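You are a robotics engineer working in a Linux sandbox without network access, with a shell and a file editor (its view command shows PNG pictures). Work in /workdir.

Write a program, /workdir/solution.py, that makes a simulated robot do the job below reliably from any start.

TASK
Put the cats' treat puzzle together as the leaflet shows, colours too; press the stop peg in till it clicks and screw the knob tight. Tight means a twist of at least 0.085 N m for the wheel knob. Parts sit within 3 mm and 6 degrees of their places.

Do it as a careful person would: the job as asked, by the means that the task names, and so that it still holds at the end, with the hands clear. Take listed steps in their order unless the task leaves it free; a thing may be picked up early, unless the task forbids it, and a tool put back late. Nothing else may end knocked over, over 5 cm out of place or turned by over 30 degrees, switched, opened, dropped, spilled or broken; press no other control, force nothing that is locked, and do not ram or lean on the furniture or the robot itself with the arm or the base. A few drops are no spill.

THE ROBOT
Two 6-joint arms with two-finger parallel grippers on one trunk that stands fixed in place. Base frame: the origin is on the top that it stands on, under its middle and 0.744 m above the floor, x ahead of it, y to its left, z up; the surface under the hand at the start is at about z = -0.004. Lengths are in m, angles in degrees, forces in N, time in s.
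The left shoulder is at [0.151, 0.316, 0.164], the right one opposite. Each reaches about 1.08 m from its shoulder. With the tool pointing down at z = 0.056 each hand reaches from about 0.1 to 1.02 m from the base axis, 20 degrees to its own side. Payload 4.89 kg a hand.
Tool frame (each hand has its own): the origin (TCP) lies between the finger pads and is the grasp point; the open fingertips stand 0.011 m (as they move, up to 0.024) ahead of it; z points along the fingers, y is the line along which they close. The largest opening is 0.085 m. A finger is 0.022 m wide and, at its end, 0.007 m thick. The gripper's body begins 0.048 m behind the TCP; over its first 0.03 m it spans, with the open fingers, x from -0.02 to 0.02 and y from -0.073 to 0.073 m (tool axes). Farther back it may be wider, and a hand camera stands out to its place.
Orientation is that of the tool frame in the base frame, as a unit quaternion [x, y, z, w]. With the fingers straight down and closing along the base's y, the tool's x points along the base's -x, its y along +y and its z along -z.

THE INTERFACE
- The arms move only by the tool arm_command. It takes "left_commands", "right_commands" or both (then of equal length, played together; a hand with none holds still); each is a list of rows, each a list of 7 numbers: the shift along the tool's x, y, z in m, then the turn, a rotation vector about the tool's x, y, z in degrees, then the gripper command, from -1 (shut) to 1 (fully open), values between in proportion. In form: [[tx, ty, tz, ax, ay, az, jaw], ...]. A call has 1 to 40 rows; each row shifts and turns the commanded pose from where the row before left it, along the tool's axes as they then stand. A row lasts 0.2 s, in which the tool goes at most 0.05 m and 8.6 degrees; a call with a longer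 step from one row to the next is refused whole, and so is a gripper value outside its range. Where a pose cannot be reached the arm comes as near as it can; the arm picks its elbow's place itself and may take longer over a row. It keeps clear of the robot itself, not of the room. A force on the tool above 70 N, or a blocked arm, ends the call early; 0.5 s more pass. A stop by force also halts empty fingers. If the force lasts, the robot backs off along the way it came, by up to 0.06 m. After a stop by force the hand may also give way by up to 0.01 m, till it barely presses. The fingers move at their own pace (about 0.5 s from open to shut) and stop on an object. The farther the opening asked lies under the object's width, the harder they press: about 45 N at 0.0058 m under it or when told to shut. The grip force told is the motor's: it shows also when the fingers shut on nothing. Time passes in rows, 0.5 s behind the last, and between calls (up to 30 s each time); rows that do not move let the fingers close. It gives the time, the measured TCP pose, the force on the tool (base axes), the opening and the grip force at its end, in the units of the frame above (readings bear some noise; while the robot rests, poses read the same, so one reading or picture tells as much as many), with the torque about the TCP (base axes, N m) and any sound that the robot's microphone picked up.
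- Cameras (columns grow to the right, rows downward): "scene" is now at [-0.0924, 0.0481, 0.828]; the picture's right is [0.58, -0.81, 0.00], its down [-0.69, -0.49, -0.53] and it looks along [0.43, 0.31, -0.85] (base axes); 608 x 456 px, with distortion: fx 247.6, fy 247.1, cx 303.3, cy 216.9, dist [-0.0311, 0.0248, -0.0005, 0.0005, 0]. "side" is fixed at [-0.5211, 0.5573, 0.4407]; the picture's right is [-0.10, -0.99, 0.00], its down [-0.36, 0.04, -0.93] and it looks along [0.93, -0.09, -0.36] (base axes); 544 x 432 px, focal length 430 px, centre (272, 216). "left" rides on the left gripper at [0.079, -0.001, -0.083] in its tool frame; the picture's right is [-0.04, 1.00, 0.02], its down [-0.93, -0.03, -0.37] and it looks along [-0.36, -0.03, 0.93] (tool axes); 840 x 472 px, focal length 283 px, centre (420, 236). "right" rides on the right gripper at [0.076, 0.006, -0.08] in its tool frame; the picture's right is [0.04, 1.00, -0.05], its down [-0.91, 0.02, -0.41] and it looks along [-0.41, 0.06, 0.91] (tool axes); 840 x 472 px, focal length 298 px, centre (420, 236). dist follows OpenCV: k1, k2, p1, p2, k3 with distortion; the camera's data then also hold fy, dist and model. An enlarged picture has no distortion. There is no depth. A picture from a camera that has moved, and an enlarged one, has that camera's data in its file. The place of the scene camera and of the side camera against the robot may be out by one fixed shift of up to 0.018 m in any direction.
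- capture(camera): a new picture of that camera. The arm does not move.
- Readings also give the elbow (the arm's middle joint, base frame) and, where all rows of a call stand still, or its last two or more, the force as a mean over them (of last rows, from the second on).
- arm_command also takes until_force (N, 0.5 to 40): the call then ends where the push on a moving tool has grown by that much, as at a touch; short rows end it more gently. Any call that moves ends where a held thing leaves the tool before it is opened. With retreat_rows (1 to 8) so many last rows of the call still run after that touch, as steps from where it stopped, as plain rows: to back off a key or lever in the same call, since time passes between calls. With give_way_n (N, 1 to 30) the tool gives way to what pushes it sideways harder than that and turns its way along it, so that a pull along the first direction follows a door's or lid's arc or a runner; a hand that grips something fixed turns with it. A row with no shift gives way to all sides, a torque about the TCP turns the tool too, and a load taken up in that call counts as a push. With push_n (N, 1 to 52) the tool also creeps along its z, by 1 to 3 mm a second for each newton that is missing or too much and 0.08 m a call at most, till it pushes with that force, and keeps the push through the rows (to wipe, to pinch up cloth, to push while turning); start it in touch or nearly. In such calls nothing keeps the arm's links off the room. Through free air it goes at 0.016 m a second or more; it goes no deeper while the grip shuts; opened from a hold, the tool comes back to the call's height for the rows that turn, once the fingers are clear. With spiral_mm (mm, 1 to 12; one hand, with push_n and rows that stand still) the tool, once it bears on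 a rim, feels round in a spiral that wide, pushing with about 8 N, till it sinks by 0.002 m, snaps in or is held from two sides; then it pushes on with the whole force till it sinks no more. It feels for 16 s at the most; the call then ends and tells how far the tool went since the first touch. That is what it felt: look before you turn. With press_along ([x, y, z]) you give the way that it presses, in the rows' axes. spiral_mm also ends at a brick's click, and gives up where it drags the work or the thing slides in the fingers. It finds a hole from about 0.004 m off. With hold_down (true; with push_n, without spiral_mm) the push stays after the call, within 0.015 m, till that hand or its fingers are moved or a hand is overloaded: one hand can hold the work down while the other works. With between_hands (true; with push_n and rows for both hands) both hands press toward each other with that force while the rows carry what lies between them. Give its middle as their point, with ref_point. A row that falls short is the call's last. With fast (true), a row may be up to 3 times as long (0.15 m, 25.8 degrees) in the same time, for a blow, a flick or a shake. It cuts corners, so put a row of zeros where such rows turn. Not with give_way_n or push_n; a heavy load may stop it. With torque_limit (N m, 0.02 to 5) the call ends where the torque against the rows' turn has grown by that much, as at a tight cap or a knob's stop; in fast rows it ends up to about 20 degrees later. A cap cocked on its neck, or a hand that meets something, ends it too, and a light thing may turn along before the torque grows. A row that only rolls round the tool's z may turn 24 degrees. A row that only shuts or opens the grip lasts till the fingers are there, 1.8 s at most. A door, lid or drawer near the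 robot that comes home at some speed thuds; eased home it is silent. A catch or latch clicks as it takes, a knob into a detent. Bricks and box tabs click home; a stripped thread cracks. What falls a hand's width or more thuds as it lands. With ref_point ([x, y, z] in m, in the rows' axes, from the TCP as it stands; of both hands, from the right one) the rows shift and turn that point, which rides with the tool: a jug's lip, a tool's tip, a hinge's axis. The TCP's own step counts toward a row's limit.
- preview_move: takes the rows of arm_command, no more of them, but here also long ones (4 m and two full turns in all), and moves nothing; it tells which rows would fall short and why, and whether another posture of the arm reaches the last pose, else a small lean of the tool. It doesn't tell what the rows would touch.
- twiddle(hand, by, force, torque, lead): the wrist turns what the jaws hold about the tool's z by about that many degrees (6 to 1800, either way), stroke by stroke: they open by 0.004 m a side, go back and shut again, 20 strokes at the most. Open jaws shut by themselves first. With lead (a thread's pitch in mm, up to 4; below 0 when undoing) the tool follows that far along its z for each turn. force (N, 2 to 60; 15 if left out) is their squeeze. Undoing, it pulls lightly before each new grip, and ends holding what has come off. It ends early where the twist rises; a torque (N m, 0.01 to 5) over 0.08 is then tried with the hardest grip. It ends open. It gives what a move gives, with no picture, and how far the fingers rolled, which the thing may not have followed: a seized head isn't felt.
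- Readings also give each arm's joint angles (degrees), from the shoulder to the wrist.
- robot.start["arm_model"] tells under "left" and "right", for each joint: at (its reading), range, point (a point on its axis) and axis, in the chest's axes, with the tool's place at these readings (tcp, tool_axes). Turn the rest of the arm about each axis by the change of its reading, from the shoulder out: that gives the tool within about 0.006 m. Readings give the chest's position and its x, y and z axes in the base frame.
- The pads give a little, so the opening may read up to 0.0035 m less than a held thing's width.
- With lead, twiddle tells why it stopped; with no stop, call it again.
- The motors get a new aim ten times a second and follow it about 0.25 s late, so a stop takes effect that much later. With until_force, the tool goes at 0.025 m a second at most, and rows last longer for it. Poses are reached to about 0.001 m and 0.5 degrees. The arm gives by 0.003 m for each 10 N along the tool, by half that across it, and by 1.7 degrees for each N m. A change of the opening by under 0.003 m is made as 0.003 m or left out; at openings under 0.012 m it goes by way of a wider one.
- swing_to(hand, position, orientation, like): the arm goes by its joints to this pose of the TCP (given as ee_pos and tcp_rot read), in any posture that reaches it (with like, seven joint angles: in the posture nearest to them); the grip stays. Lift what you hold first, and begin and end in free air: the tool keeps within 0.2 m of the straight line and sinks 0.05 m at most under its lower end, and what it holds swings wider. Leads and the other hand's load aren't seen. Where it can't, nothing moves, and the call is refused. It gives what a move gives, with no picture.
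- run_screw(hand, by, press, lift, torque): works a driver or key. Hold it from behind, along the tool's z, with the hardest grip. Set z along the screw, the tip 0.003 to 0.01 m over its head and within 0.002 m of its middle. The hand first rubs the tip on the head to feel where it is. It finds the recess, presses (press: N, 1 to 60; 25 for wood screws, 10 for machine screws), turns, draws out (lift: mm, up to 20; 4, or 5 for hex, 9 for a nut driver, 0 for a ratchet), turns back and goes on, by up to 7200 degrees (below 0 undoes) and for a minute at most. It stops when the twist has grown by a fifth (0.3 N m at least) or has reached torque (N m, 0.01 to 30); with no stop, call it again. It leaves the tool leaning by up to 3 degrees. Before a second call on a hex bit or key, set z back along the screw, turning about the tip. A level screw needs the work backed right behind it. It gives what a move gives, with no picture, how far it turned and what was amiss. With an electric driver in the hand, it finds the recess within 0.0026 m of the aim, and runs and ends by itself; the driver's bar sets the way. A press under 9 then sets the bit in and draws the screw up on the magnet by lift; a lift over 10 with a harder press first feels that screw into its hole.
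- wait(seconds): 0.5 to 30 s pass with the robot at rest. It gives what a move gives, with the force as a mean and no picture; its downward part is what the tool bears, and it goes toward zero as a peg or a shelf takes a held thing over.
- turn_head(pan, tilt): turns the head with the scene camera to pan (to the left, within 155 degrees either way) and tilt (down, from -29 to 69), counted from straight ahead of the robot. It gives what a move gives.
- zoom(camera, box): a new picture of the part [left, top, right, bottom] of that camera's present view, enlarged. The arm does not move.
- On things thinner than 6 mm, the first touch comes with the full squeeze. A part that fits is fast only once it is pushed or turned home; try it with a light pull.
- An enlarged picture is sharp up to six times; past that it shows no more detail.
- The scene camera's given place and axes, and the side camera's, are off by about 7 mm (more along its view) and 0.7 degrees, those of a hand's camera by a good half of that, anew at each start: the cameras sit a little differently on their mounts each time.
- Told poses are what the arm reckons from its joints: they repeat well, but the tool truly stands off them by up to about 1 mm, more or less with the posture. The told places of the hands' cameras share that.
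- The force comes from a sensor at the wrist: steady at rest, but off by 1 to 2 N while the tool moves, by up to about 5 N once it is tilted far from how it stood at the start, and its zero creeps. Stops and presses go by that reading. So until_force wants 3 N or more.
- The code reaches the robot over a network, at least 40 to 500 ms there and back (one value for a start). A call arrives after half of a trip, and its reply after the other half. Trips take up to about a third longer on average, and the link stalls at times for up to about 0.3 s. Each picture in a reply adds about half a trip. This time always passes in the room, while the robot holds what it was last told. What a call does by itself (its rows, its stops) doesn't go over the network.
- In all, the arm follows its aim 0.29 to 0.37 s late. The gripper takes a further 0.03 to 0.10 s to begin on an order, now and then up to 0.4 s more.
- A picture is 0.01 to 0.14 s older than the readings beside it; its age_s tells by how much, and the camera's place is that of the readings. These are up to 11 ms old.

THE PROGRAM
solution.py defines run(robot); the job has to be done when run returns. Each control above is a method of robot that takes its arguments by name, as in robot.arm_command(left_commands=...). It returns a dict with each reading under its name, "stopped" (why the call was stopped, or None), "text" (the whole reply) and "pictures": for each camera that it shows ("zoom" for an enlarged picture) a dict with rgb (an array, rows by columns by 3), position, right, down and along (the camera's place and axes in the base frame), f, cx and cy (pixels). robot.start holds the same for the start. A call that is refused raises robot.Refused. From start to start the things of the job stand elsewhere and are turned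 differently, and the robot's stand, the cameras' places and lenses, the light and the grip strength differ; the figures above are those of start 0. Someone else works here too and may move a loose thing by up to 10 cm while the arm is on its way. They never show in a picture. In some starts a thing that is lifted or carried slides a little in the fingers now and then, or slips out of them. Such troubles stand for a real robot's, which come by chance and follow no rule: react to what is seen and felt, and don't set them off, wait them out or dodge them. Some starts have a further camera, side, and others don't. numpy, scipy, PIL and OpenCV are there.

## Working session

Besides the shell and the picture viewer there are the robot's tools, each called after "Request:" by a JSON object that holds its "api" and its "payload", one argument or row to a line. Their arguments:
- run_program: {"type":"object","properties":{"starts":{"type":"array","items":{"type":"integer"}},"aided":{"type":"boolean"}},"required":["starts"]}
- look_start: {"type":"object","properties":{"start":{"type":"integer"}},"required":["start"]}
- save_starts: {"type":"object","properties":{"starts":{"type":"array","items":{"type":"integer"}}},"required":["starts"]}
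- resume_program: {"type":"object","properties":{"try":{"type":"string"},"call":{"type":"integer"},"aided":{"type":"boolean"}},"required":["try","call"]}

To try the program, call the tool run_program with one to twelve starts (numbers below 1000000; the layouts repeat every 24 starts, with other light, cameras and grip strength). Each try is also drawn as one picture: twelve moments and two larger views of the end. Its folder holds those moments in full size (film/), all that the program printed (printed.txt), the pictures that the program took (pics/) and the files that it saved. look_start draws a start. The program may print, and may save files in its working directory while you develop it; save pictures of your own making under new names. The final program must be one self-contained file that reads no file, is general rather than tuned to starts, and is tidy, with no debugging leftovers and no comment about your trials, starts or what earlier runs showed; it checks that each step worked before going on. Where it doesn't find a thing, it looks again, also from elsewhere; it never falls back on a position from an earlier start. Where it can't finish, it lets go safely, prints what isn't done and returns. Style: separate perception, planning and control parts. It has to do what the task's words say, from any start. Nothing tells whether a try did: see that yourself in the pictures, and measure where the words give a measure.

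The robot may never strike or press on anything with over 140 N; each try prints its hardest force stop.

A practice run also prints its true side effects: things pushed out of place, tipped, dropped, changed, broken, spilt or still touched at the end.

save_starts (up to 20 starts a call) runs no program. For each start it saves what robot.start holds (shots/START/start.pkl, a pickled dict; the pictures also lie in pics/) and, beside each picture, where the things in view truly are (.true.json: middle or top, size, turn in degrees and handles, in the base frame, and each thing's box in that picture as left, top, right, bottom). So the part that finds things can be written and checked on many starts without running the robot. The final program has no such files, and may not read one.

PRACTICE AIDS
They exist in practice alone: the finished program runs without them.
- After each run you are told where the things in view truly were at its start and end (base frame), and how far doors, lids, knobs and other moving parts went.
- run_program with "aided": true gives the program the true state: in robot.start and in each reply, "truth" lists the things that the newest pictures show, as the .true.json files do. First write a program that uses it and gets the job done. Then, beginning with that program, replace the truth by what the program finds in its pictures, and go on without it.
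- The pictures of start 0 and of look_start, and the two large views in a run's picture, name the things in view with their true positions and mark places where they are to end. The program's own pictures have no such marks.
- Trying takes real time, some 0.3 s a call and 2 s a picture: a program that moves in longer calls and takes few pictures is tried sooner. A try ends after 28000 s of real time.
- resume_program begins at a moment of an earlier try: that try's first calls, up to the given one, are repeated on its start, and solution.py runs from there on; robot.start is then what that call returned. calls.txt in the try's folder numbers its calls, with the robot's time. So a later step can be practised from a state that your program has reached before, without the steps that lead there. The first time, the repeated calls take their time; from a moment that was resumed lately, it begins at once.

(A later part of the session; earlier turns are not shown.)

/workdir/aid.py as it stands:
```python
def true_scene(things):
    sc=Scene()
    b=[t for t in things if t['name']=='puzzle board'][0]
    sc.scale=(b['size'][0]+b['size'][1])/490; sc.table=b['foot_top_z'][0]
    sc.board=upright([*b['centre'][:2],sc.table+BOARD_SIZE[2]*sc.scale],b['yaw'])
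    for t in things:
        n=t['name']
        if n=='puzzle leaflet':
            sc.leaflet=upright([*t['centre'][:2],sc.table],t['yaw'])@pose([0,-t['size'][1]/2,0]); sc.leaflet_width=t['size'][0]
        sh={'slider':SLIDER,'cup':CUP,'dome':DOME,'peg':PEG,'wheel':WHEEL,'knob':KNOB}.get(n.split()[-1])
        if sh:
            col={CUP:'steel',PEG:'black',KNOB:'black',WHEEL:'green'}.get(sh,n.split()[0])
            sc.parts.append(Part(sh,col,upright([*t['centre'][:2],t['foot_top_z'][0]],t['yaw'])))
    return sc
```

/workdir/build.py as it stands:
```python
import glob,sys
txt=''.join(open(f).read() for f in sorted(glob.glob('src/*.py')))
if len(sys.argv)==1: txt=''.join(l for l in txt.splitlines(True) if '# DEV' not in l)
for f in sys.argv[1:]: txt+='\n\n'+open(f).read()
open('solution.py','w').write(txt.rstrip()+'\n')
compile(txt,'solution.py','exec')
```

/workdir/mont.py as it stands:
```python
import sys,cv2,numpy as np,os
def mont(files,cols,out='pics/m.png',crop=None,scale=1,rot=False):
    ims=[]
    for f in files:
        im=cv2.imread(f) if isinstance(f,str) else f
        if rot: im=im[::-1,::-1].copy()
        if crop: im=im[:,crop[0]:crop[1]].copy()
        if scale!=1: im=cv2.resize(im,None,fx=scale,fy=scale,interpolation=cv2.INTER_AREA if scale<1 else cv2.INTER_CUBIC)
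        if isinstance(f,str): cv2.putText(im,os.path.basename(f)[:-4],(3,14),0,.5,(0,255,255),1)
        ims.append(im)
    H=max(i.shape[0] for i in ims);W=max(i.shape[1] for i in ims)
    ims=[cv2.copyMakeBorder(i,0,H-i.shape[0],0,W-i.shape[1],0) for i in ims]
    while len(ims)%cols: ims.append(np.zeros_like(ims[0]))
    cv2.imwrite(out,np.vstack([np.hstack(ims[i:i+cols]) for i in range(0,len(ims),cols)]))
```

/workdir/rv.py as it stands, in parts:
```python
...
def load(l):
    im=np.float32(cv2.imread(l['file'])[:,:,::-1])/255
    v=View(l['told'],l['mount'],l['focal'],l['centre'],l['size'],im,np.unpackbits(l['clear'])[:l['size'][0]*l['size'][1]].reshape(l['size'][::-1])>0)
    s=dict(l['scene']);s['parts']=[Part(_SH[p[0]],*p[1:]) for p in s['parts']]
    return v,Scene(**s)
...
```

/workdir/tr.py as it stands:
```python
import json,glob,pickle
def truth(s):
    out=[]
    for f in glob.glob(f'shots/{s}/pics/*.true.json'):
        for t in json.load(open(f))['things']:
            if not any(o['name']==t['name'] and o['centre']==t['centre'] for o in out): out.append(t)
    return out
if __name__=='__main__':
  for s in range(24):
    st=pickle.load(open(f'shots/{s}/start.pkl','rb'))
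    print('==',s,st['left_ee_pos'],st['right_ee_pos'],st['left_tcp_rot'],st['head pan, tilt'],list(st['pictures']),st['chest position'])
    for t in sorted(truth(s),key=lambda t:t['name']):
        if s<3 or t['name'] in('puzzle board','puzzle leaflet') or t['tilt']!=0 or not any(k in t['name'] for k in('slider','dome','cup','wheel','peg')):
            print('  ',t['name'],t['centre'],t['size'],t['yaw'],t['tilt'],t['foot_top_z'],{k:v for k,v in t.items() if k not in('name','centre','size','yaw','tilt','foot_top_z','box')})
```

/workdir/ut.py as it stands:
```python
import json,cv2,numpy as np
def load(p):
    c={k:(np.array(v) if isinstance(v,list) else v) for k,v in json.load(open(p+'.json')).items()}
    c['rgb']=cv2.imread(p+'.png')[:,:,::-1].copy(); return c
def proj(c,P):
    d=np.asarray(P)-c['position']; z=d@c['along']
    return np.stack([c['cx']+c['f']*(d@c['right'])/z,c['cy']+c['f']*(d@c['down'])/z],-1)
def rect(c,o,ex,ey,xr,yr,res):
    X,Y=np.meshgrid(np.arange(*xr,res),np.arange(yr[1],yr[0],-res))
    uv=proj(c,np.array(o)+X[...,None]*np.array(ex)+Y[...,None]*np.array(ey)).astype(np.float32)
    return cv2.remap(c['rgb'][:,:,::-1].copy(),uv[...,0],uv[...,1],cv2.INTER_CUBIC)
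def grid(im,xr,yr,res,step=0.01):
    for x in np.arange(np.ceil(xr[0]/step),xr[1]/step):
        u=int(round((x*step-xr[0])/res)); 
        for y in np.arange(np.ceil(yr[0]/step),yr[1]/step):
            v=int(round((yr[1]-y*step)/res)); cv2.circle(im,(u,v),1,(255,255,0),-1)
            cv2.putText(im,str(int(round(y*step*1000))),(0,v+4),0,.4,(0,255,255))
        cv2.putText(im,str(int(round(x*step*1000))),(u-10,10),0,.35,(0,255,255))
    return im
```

View /workdir/pics/m.png

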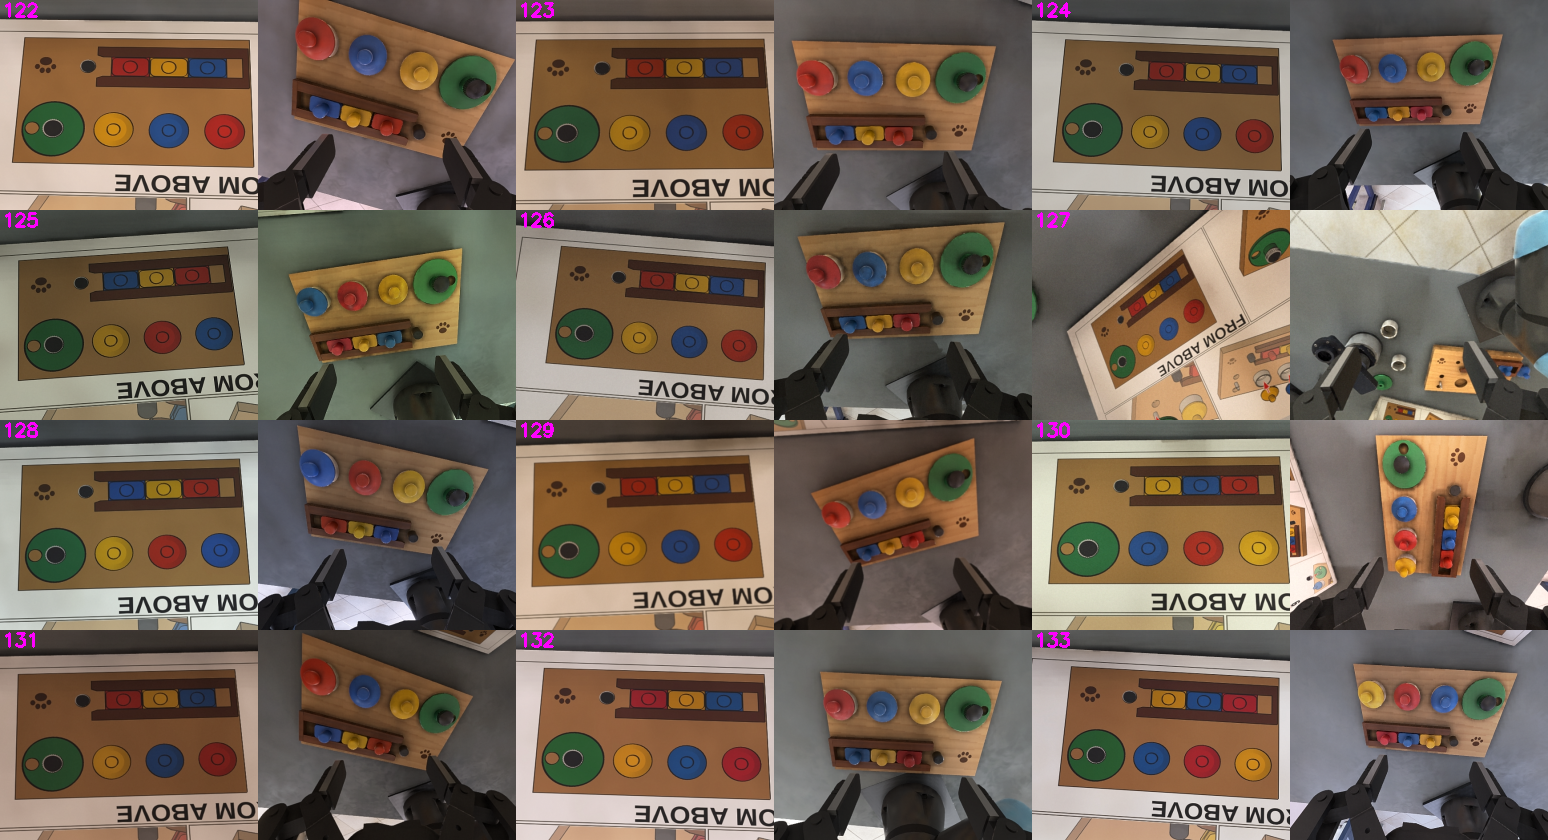

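View /workdir/runs/055_start127/film.png

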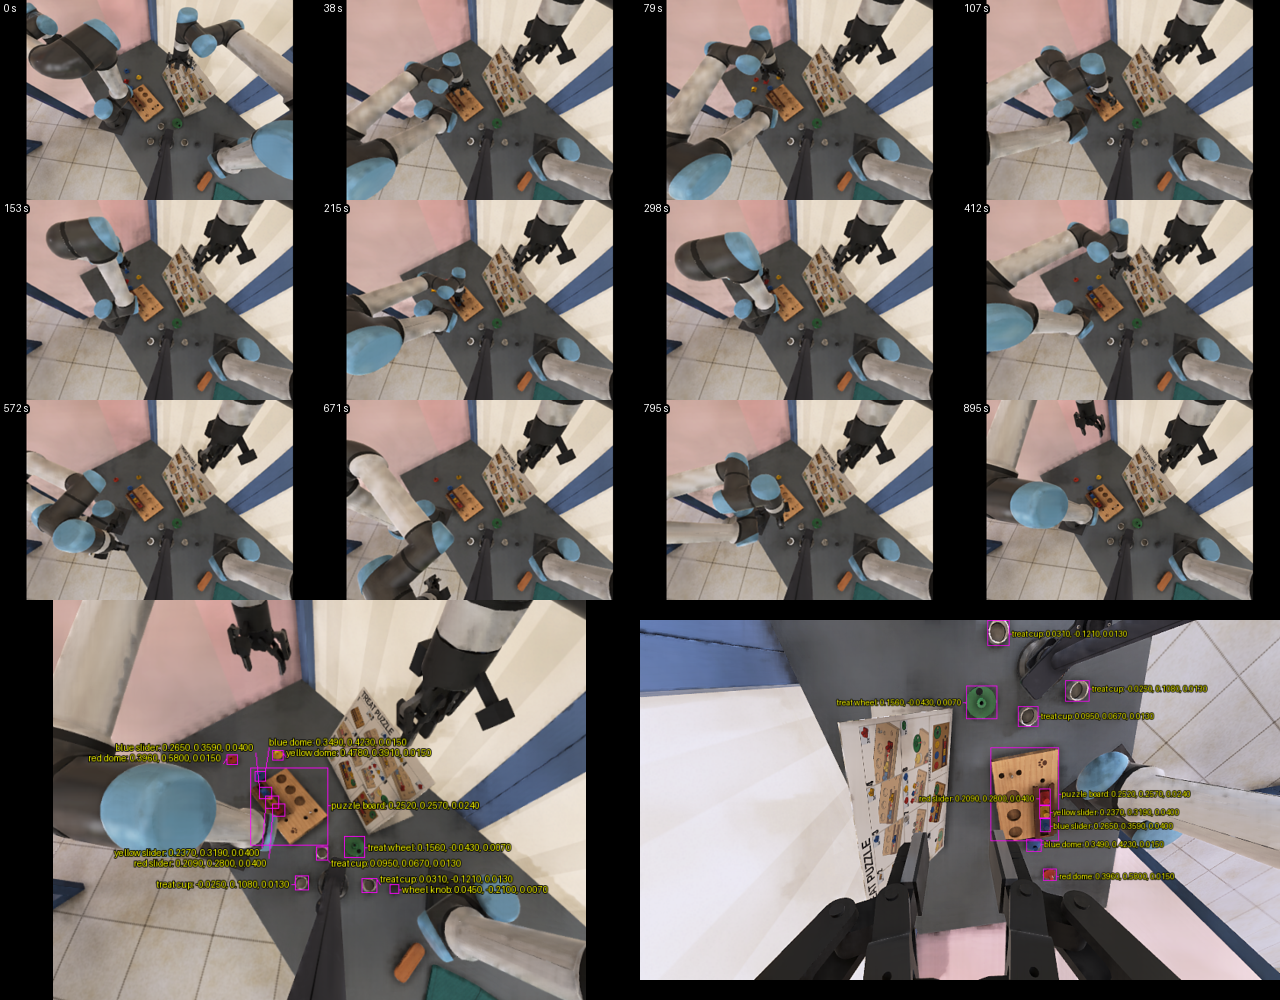

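```bash
cd /workdir && sed -n 268,292p runs/055_start127/calls.txt | tr '\n' ';'; echo; echo; sed -n 192,232p runs/055_start129/calls.txt | tr '\n' ';'; echo; grep -n -i "stop\|force" runs/055_start129/calls.txt | head; python3 - <<'E'
import json
for n in ('273_left','278_zoom','283_zoom','291_left','297_left'):
    j=json.load(open(f'/workdir/runs/055_start127/pics/{n}.json'));print(n,{k:v for k,v in j.items() if k in('position','along','time_s','pos')})
E
sed -n '/    def travel/,/    def park/p' solution.py; grep -n "def route" -A 60 solution.py
```

```text
268 393.2 s preview_move;269 400.5 s arm_command;270 400.8 s capture;271 402.3 s zoom;272 402.9 s zoom;273 403.5 s zoom;274 404.2 s preview_move;275 412.2 s arm_command;276 415.3 s arm_command;277 415.6 s capture;278 417.0 s zoom;279 417.5 s zoom;280 418.7 s preview_move;281 425.6 s arm_command;282 425.8 s capture;283 427.2 s zoom;284 427.8 s zoom;285 428.4 s zoom;286 428.9 s zoom;287 429.6 s preview_move;288 437.5 s arm_command;289 437.7 s capture;290 439.1 s zoom;291 439.6 s zoom;292 440.2 s zoom;

192 290.6 s arm_command;193 290.9 s preview_move;194 296.0 s arm_command;195 296.2 s capture;196 296.7 s zoom;197 297.1 s preview_move;198 298.6 s arm_command;199 298.9 s capture;200 299.3 s zoom;201 301.0 s arm_command;202 303.4 s arm_command;203 305.4 s arm_command;204 307.6 s arm_command;205 309.7 s arm_command;206 311.7 s arm_command;207 313.2 s arm_command;208 314.7 s arm_command;209 317.1 s arm_command;210 319.6 s arm_command;211 321.3 s arm_command;212 323.1 s arm_command;213 325.0 s arm_command;214 325.3 s preview_move;215 328.8 s arm_command;216 329.0 s capture;217 330.5 s arm_command;218 332.2 s arm_command;219 333.7 s arm_command;220 336.6 s arm_command;221 339.0 s arm_command;222 341.5 s arm_command;223 342.9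 s arm_command;224 345.4 s arm_command;225 347.2 s arm_command;226 348.3 s arm_command;227 349.8 s arm_command;228 351.7 s arm_command;229 352.0 s capture;230 352.5 s zoom;231 353.0 s preview_move;232 353.2 s preview_move;
273_left {'position': [0.1839, 0.3048, 0.2398], 'along': [0.1659, -0.0857, -0.9825]}
278_zoom {'position': [-0.2039, -0.0374, 0.1888], 'along': [0.5625, 0.0297, -0.8263]}
283_zoom {'position': [-0.144, -0.0321, 0.1526], 'along': [0.5627, 0.0297, -0.8262]}
291_left {'position': [0.0187, 0.2365, 0.365], 'along': [0.2345, -0.3667, -0.9003]}
297_left {'position': [0.3023, 0.228, 0.3641], 'along': [-0.4255, -0.099, -0.8996]}
    def travel(self, arm, goal, held=None):
        way = self.way_to(arm, goal, held=held)
        if way is None:
            raise Setback(f"the {arm.name} arm finds no free way")
        start = arm.tool
        arm.follow(way)
        if held:
            held.frame = arm.tool @ inverse(start) @ held.frame

    def park(self, arm):
1260:    def routes(self, start, goal, opening, load=None):
1261-        """Yields free ways from start to goal, short and high ones first."""
1262-        ends = self.gaps([start, goal], opening, load)
1263-        if ends[1, 0] < -0.5:
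1264-            return
1265-        ends[ends < -0.5] = 0.0
1266-
1267-        def free(poses):
1268-            away = np.linalg.norm(np.array(poses)[:, None, :3, 3] - [start[:3, 3], goal[:3, 3]], axis=-1)
1269-            needed = np.minimum(0.016, (ends - 0.002 + 0.04 * away[..., None]).min(1))
1270-            needed = np.minimum(needed, 0.003 + 0.15 * away.min(1, keepdims=True))
1271-            return (self.gaps(poses, opening, load) >= needed).all(1)
1272-        stops = np.array(self._stops_near(start) + self._stops_near(goal))
1273-        stops = np.array([start, goal, *stops[free(stops)]])
1274-        angles = self.kinematics.solve(stops)
1275-        apart, low = stops[:, None, :3, 3] - stops[:, :3, 3], stops[:, 2, 3] < self.table + CRUISING_HEIGHT
1276-        length = (np.linalg.norm(apart, axis=-1) + 0.02 + np.linalg.norm(angles[:, None] - angles, axis=-1) * 0.001
1277-                  + 3 * (low[:, None] | low) * np.maximum(np.linalg.norm(apart[..., :2], axis=-1) - 0.03, 0))
1278-        legs = {}
1279-        for _ in range(1500):
1280-            cost, after = dijkstra(length, indices=1, return_predecessors=True)
1281-            if np.isinf(cost[0]):
1282-                return
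1283-            order = [0]
1284-            while order[-1] != 1:
1285-                order.append(after[order[-1]])
1286-            pairs = list(zip(order, order[1:]))
1287-            for a, b in pairs:
1288-                if (a, b) not in legs:
1289-                    legs[a, b] = self.swing(stops[a], stops[b])
1290-                    if not free(legs[a, b]).all():
1291-                        break
1292-            else:
1293-                yield [p for pair in pairs for p in legs[pair][1::2] + legs[pair][-1:] * 2]
1294-                a, b = max(pairs, key=lambda pair: length[pair])
1295-            length[a, b] = length[b, a] = 0
1296-
1297-
1298-def downward(yaw, tilt=0.0):
1299-    """Tool axes with the fingers down; a positive tilt lifts the camera's side."""
1300-    return turn(Z, yaw) @ np.diag([-1.0, 1.0, -1.0]) @ turn(Y, tilt)
1301-
1302-
1303-# ======================================================================================
1304-# Planning: steps and grips
1305-# ======================================================================================
1306-
1307-WIDE_OPEN = 0.085
1308-STAND_OFF = pose(-0.07 * Z)      # from a grip back to where the hand looks at the part
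1309-LIFT = 0.008                     # how far a part is lifted straight off the table
1310-LINE_UP_HEIGHT, HOVER = 60, 14   # mm over the board, and then over its mouth, at which a part is lined up
1311-SPINS = np.arange(0.0, 360.0, 15.0)
1312-TILTS = (0, 15, -15, 30, -30, 45, -45, 60)
1313-KNOB_STROKE = 210                # degrees through which the hand swings as it turns the knob
1314-PLAY = (0.016, 0.008)            # how much wider than a part the jaws stand to take it, and to let it go
1315-
1316-
1317-@dataclass(eq=False)
1318-class Step:
1319-    """One part and its place on the board; heights are those of its foot over the board, in mm."""
1320-    shape: Shape
```

```bash
cd /workdir && sed -n 225,262p runs/055_start127/calls.txt | tr '\n' ';'; echo; sed -n 1165,1259p solution.py; grep -n "CRUISING_HEIGHT\|^SQUEEZE\|squeez" solution.py; sed -n '/    def way_to/,/    def travel/p' solution.py; sed -n '/    def take(/,/    def set_aside/p' solution.py
```

```text
225 318.1 s preview_move;226 320.4 s arm_command;227 320.6 s capture;228 321.1 s zoom;229 322.7 s arm_command;230 325.1 s arm_command;231 326.5 s arm_command;232 330.5 s arm_command;233 334.4 s arm_command;234 335.5 s arm_command;235 337.0 s arm_command;236 338.9 s arm_command;237 339.1 s capture;238 339.6 s zoom;239 340.2 s preview_move;240 340.8 s preview_move;241 348.3 s arm_command;242 348.5 s zoom;243 350.0 s arm_command;244 352.4 s arm_command;245 353.5 s arm_command;246 353.8 s zoom;247 355.1 s arm_command;248 356.5 s arm_command;249 357.6 s arm_command;250 358.5 s preview_move;251 366.3 s arm_command;252 366.6 s preview_move;253 369.7 s arm_command;254 369.9 s capture;255 371.5 s zoom;256 372.0 s zoom;257 372.6 s preview_move;258 377.1 s arm_command;259 377.3 s capture;260 378.8 s zoom;261 379.5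 s preview_move;262 385.9 s arm_command;
        return gather(upper), gather(wrist), (carried, extra[:, 3])


class Space:
    """Tells how much room one arm has at tool poses, over and above the safety margins."""

    def __init__(self, scene, body, other, other_angles=None, without=None):
        self.body, self.kinematics, self.table = body, body.kinematics, scene.table
        others = [other.column] if other_angles is None else other.rods(other_angles)
        self.tall = [rod(a, b, r + 0.012) for a, b, r in MAST + [HEAD] + others]
        self.tall += [convex([normal], [point], 0.015) for point, normal in scene.walls]
        self.low = [convex([Z], [Z * scene.table], -0.003), rod(*body.column[:2], body.column[2] + 0.012),
                    box(*body.plate, 0.002), box(*other.plate, 0.002)]
        if scene.leaflet is not None:
            self.tall.append(self._leaflet(scene))
        if scene.board is not None:
            self.low += self._board(scene)
        for part in scene.parts:
            if part is not without:
                self.low += self._part(part, scene.scale)

    @staticmethod
    def _leaflet(scene):
        face = turn(X, LEAFLET_LEAN)
        normals = np.array([face[:, 2], X, -X, Y, Z]) @ scene.leaflet[:3, :3].T
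        points = np.array([0 * X, X / 2, -X / 2, Y * LEAFLET_DEPTH, face[:, 1] * LEAFLET_HEIGHT])
        return convex(normals, apply(scene.leaflet, points * scene.leaflet_width), 0.012)

    @staticmethod
    def _board(scene):
        s = scene.scale
        rails = np.array([np.ptp(RAIL_ENDS) / 2, RAIL_OUTER, RAIL_HEIGHT])
        return [box(scene.on_board((0, 0), -BOARD_SIZE[2] / 2), BOARD_SIZE * s / 2),
                box(scene.on_board((np.mean(RAIL_ENDS), TRACK_Y)), rails * s),
                drum(scene.on_board(STUD), 5 * s, STUD_HEIGHT * s)]

    @staticmethod
    def _part(part, scale):
        pieces = []
        for solid in part.shape.solids:
            low, high = solid.min(0) * scale, solid.max(0) * scale
            frame, half = part.frame @ pose((low + high) / 2), (high - low) / 2
            margin = 0.0 if part.fitted else 0.003
            is_round = abs(half[0] - half[1]) < MM
            pieces.append(drum(frame, half[0], half[2], margin) if is_round else box(frame, half, margin))
        return pieces

    def gaps(self, poses, opening, load=None):
        """Clearance in m at each pose, from each tall thing, each low thing and the arm itself; -1 out of reach."""
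        angles = self.kinematics.solve(poses)
        fine = self.kinematics.slack(angles) > 2.0
        gaps = np.full((len(angles), len(self.tall) + len(self.low) + 1), -1.0)
        if fine.any():
            extra = hand_spheres(opening) if load is None else np.vstack([hand_spheres(opening), load])
            upper, wrist, hand = self.body.spheres(angles[fine], extra)
            outer = np.hstack([wrist[0], hand[0]]), np.r_[wrist[1] + 0.012, hand[1]]
            whole = np.hstack([upper[0], outer[0]]), np.r_[upper[1] + 0.012, outer[1]]
            own = np.linalg.norm(outer[0][:, :, None] - upper[0][:, None, :7], axis=-1)
            gaps[fine] = np.stack([(distance(whole[0]) - whole[1]).min(1) for distance in self.tall]
                                  + [(distance(outer[0]) - outer[1]).min(1) for distance in self.low]
                                  + [(own - outer[1][:, None] - upper[1][:7]).min((1, 2)) - 0.008], 1)
        return gaps

    def room(self, poses, opening):
        return self.gaps(poses, opening).min(1)

    def swing(self, a, b):
        """Poses along the way that turns each joint evenly from pose a to pose b."""
        start, end = self.kinematics.solve([a, b])
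        if np.isnan(start + end).any():
            return [b]
        dense = self.kinematics.skeleton(np.linspace(start, end, 400))[1]
        steps = np.maximum(np.linalg.norm(np.diff(dense[:, :3, 3], axis=0), axis=1) / 0.020,
                           np.degrees(np.linalg.norm(np.diff(dense[:, :3, :3], axis=0), axis=(1, 2))) / 5.0)
        covered = np.cumsum(steps)
        marks = np.linspace(0, covered[-1], int(covered[-1]) + 2)[1:-1]
        return list(dense[np.searchsorted(covered, marks) + 1]) + [b]

    def tucked(self, azimuth, height, reach=0.36, roll=0.0):
        """Pose with the hand pointing down, drawn in near the arm's base."""
        kin = self.kinematics
        position = kin.base * [1, 1, 0] + turn(Z, azimuth) @ [reach, kin.wrist_offset, height]
        return pose(position, downward(azimuth - kin.side * roll))

    def _stops_near(self, end):
        """Poses by which the hand may leave or come to an end of its way."""
        angles = self.kinematics.solve(end)[0]
        back = unit(end[:3, 2] * [-1, -1, 0]) if end[2, 2] > -0.99 else end[:3, 0]
        exits = [end, shifted(end, back * 0.07), shifted(end, back * 0.14), end @ pose(-0.1 * Z)]
        levels = self.table + np.array([0.08, 0.125, 0.17, 0.25, 0.34, 0.44])
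        raised = [shifted(p, Z * (level - p[2, 3])) for p in exits[:3] for level in levels if level > p[2, 3] + 0.01]
        drawn_in = [self.tucked(self.kinematics.side * angles[0], level, reach, angles[5])
                    for level in levels[1:] for reach in (0.22, 0.3, 0.4, 0.55)]
        return exits[1:] + raised + drawn_in

1132:CRUISING_HEIGHT = 0.12    # from here up, the hand passes over any part, wherever that has got to
1275:        apart, low = stops[:, None, :3, 3] - stops[:, :3, 3], stops[:, 2, 3] < self.table + CRUISING_HEIGHT
1614:    def squeezing(self):
1678:    def twiddle(self, degrees, squeeze, pitch):
1679:        """Rolls a thing along its thread until the twist is as much as the squeeze bears; gives the angle rolled."""
1680:        reply = self.link.call("twiddle", hand=self.name, by=degrees, force=squeeze, torque=0.008 * squeeze,
2054:        if self.arm.squeezing and self.arm.opening > 0.002:
2292:    def turn_knob(self, knob, degrees, squeeze):
2293:        """Turns the knob stroke by stroke, as far as it goes with a squeeze."""
2294:        sunk = self.arm.twiddle(degrees, squeeze, THREAD_PITCH) / 360 * THREAD_PITCH * MM
2298:    def tighten(self, knob, squeeze):
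2301:        self.turn_knob(knob, 900, squeeze)
2319:        tight = any(self.tighten(step.part, squeeze) for squeeze in KNOB_SQUEEZES)
    def way_to(self, arm, goal, then=(), held=None):
        """A free way to goal from which the arm can also go on through further poses, or None."""
        other, scale = self.other(arm), self.scene.scale
        load = held and load_spheres(inverse(arm.tool) @ held.frame, held.shape, scale)
        space = Space(self.scene, arm.body, other.body, other.angles, held)
        ways = space.routes(arm.tool, goal, max(arm.opening, arm.asked_opening), load)
        return next((way for way in itertools.islice(ways, 2 if then else 6) if arm.can_follow(way, then)), None)

    def travel(self, arm, goal, held=None):
    def take(self, part, grips, landing=None):
        """Takes a part with one of grips(space); tells whether a hand can get to one."""
        planned = part.frame
        grip = self.approach(part, [planned], grips, PLAY[0], landing)
        if grip is None:
            return False
        arm = self.arm
        for radius, move in ((0.012, self.reach), (0.004, arm.settle)):
            if not self.observer.inspect(arm, part, radius) and self.observer.could_see(arm, part):
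                self.lose(part, "is not where it was")
            if np.greater(gap(part.frame, planned), (0.005, 6)).any():
                raise Setback(f"the {part.name} has moved")
            move(part.frame @ grip.tool)
        arm.set_jaws(0.0 if part.shape is PEG else grip.width - 0.008)
        if abs(arm.opening - grip.width + 0.001) > 0.0035:
            arm.set_jaws(grip.width + PLAY[0])
            self.lose(part, "is not between the fingers")
        in_tool = inverse(arm.tool) @ part.frame
        self.hold = Hold(part, grip, shifted(in_tool, -Y * in_tool[1, 3]))
        part.fitted, part.sunk = False, 0.0
        arm.follow([shifted(arm.tool, Z * LIFT)])
        self.rise_over_board()
        return True

    def held(self):
        """The held part, where it is now."""
        part = self.hold.part
        part.frame = self.arm.tool @ self.hold.in_tool
        if self.arm.opening < self.arm.asked_opening + 0.002:
            self.hold, self.close_in = None, self.arm.tool[2, 3] < self.scene.board[2, 3] + 0.08
            self.lose(part, "slipped out of the fingers")
        return part

    def rise_over_board(self):
        """Lifts a held part straight up if it is among the board's fittings."""
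        place = apply(inverse(self.scene.board), self.held().position)
        if (np.abs(place[:2]) < BOARD_SIZE[:2] / 2 * self.scene.scale).all() and place[2] < 0.035:
            self.arm.follow(straight(self.arm.tool, shifted(self.arm.tool, Z * (0.04 - place[2])), 0.005))

    def check_hold(self):
        """Measures how the part sits in the fingers; tells whether that is still as it was taken."""
        part, tool = self.held(), self.arm.tool
        seen, firm = fit_in_hand(self.observer.close_up(self.arm, part, 0.012), part, self.scene.scale, tool)
        self.hold.in_tool = inverse(tool) @ seen.frame
        self.held()
        return firm

    def set_down_poses(self, place):
        """Yields tool poses that put the held part on a place so that the left hand can easily take it again."""
        arm, hold, scale, part = self.arm, self.hold, self.scene.scale, self.hold.part
        space, later = self.rig.space(arm, part), self.rig.space(self.rig.left, part)
        axes = set_down_axes(hold.in_tool, hold.grip.lean, heading(arm.tool[:3, 1]) - 90)
        frames = np.array([resting(part.shape, scale, place, turn(Z, spin) @ axes) for spin in SPINS])
        merits = merit(space, pose(Z * 0.008) @ frames @ inverse(hold.in_tool), arm.opening + PLAY[1])
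        for frame in best_of(frames, merits + 1 - np.abs(wrap(SPINS)) / 200, 8 if hold.grip.lean else 1):
            if is_handy(later, scale, replace(part, frame=frame if hold.grip.lean else pose(place))):
                yield frame @ inverse(hold.in_tool)

    def carry_aside(self):
        """Takes the held part to over a bare and handy spot of the table; gives that spot."""
        arm, rig, tries = self.arm, self.rig, 0
        for place in spare_places(self.scene, self.hold.part, arm.tool[:3, 3]):
            goal = next(self.set_down_poses(place), None)
            way = goal is not None and rig.way_to(arm, shifted(goal, Z * 0.1) @ pose(-0.05 * X), [goal], self.held())
            if way:
                arm.follow(way)
                self.check_hold()
                tries += 1
                if is_bare(self.observer.past_parts(rig.cameras[arm].look()), place) or tries > 5:
                    rig.travel(arm, shifted(goal, Z * 0.05), self.held())
                    return place
        raise Setback(f"there is no room to put the {self.hold.part.name} down")

    def set_aside(self):
```

```bash
cd /workdir && cat > solution.py <<'E'
def run(robot):
    r = robot.start
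    print(r['left_ee_pos'], r['left_force'], r['left_opening'], [l[:300] for l in r['text'].split('\n') if l.startswith(('heard', 'stopped'))])
E
python3 - <<'E'
import os,shutil
print(open('/workdir/dev.py').read()[:2500])
E
```

```text
import glob,pickle,json,sys
for _f in sorted(glob.glob('/workdir/src/*.py')): exec(compile(open(_f).read(),_f,'exec'))
exec(open('/workdir/aid.py').read())
from tr import truth
np.set_printoptions(precision=3,suppress=True,linewidth=160)
def start(s): return pickle.load(open(f'/workdir/shots/{s}/start.pkl','rb'))
import ut,os
from mont import mont
class FakeLink:
    def __init__(s,st): s.readings=dict(st);s.pic=None
    def call(s,name,camera=None,box=None): return {'pictures':{camera:s.pic,'zoom':s.pic}}
def dataset(d):
    """views of an x_data run: returns (true scene, camera, [(tag, view, readings)])"""
    meta=pickle.load(open(d+'/meta.pkl','rb'))
    files=[f[:-4] for f in sorted(glob.glob(d+'/pics/*.png')) if '000_' not in os.path.basename(f)]
    link=FakeLink(start(0));L=Arm(link,'left');R=Arm(link,'right');out=[];things={}
    for (tag,rd),f in zip(meta,files):
        if tag=='skip': continue
        link.readings.update(rd);link.pic=ut.load(f)
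        for t in rd['truth']: things[t['name'],tuple(t['centre'])]=t
        if tag=='first': cam=HandCamera(L,R)
        out.append((tag,cam.look(),rd))
    for t in truth(int(d.split('start')[-1])%24):
        if t['name']=='puzzle leaflet' and not any(k[0]==t['name'] for k in things): things[t['name'],0]=t
    return true_scene(list(things.values())),cam,out
def bgr(v,mask=True):
    im=(v.image[:,:,::-1]*255).astype(np.uint8).copy()
    if mask: cv2.drawContours(im,cv2.findContours((~v.clear).astype(np.uint8),cv2.RETR_LIST,cv2.CHAIN_APPROX_NONE)[0],-1,(255,0,255))
    return im
def calset(d):
    sc,cam,V=dataset(d)
    m,b,s=pickle.load(open(d+'/cal.pkl','rb'));cam.mount[:]=m
    return sc,cam,V,b,s
def draw(im,v,p,s,col=(255,255,255)):
    e=outline(v,p,s)
    for q in e.pixels: cv2.circle(im,tuple(np.clip(q*8,-9999,99999).astype(int).tolist()),7,col,-1,cv2.LINE_AA,3)
```

Request:
{"api": "resume_program", "payload": {
  "try": "055_start127",
  "call": 251
}}

```text
start 127: the program ran to its end; ended at 366 s after 0 calls; force stops 0; side effects: tp stop on the floor; picture: runs/056_start127/film.png
truly, at the start (base frame, m): puzzle board middle [0.252, 0.257, 0.024], turned -126.0 degrees; blue slider middle [0.519, 0.53, 0.015], turned 44.0 degrees; treat cup middle [-0.025, 0.108, 0.013], turned -100.0 degrees; blue dome middle [0.349, 0.423, 0.015], turned -126.0 degrees; yellow slider middle [0.297, 0.554, 0.015], turned 16.0 degrees; treat cup middle [0.031, -0.121, 0.013], turned -159.0 degrees; yellow dome middle [0.478, 0.391, 0.015], turned -140.0 degrees; red slider middle [0.404, 0.486, 0.015], turned 5.0 degrees; treat cup middle [0.095, 0.067, 0.013], turned -105.0 degrees; red dome middle [0.396, 0.58, 0.015], turned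 -150.0 degrees; treat wheel middle [0.156, -0.043, 0.007], turned -124.0 degrees; wheel knob middle [0.045, -0.21, 0.007], turned -106.0 degrees; puzzle leaflet middle [0.457, -0.026, 0.142], turned -141.0 degrees
truly, at the end (base frame, m): puzzle board middle [0.252, 0.257, 0.024], turned -126.0 degrees; blue slider middle [0.265, 0.359, 0.04], turned 54.0 degrees; treat cup middle [-0.025, 0.108, 0.013], turned -100.0 degrees; blue dome middle [0.349, 0.423, 0.015], turned -126.0 degrees; yellow slider middle [0.237, 0.319, 0.04], turned -127.0 degrees; treat cup middle [0.031, -0.121, 0.013], turned -159.0 degrees; yellow dome middle [0.478, 0.391, 0.015], turned -140.0 degrees; red slider middle [0.209, 0.28, 0.04], turned -127.0 degrees; treat cup middle [0.095, 0.067, 0.013], turned -105.0 degrees; red dome middle [0.396, 0.58, 0.015], turned -150.0 degrees; treat wheel middle [0.156, -0.043, 0.007], turned -124.0 degrees; wheel knob middle [0.045, -0.21, 0.007], turned -106.0 degrees; puzzle leaflet middle [0.457, -0.026, 0.142], turned -141.0 degrees
[0.117, 0.2057, 0.1148] [0.1, -1.5, 0.3] 0.0 ['stopped in row 36 (left hand): the held thing left the tool; the commanded pose is now the measured one']
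```

Request:
{"api": "resume_program", "payload": {
  "try": "055_start129",
  "call": 223
}}

```text
start 129: the program ran to its end; ended at 343 s after 0 calls; force stops 1, the hardest at 79 N; side effects: tp stop is still touched; picture: runs/057_start129/film.png
truly, at the start (base frame, m): puzzle board middle [0.466, 0.305, 0.023], turned -115.0 degrees; blue slider middle [0.554, 0.691, 0.014], turned 93.0 degrees; treat cup middle [0.609, 0.477, 0.012], turned -152.0 degrees; blue dome middle [0.101, 0.108, 0.014], turned -103.0 degrees; yellow slider middle [0.603, 0.636, 0.014], turned 41.0 degrees; treat cup middle [0.497, 0.608, 0.012], turned -179.0 degrees; yellow dome middle [0.427, 0.58, 0.014], turned -131.0 degrees; red slider middle [0.087, 0.26, 0.014], turned -146.0 degrees; treat cup middle [0.244, 0.174, 0.012], turned -161.0 degrees; red dome middle [0.645, 0.754, 0.014], turned -153.0 degrees; treat wheel middle [0.3, 0.123, 0.006], turned -171.0 degrees; stop peg middle [0.269, 0.036, 0.012], turned -155.0 degrees; wheel knob middle [0.171, 0.057, 0.005], turned -110.0 degrees; puzzle leaflet middle [0.658, 0.146, 0.135], turned -131.0 degrees
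truly, at the end (base frame, m): puzzle board middle [0.466, 0.304, 0.023], turned -115.0 degrees; blue slider middle [0.461, 0.409, 0.039], turned 65.0 degrees; treat cup middle [0.609, 0.477, 0.012], turned -152.0 degrees; blue dome middle [0.101, 0.108, 0.014], turned -103.0 degrees; yellow slider middle [0.44, 0.364, 0.039], turned 65.0 degrees; treat cup middle [0.497, 0.608, 0.012], turned -179.0 degrees; yellow dome middle [0.427, 0.58, 0.014], turned -131.0 degrees; red slider middle [0.42, 0.32, 0.039], turned -115.0 degrees; treat cup middle [0.244, 0.174, 0.012], turned -161.0 degrees; red dome middle [0.645, 0.754, 0.014], turned -153.0 degrees; treat wheel middle [0.3, 0.123, 0.006], turned -171.0 degrees; stop peg middle [0.396, 0.271, 0.025], turned -48.0 degrees; wheel knob middle [0.171, 0.057, 0.005], turned -110.0 degrees; puzzle leaflet middle [0.658, 0.146, 0.135], turned -131.0 degrees
[0.3968, 0.2706, 0.0639] [0.4, 0.1, 1.8] 0.0 ['heard: snap', 'stopped in row 4 (left hand): the force on the tool passed its limit at 79 N (the readings are from after the stop); the commanded pose is now the measured one']
```

```bash
cd /workdir && python3 build.py && md5sum solution.py
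```

```text
df8460d3fd4553c95eb97fa83d5a5947  solution.py
```

```bash
cd /workdir && md5sum solution.py /tmp/final_c.py runs/055_start122/solution.py
```

```text
df8460d3fd4553c95eb97fa83d5a5947  solution.py
df8460d3fd4553c95eb97fa83d5a5947  /tmp/final_c.py
df8460d3fd4553c95eb97fa83d5a5947  runs/055_start122/solution.py
```

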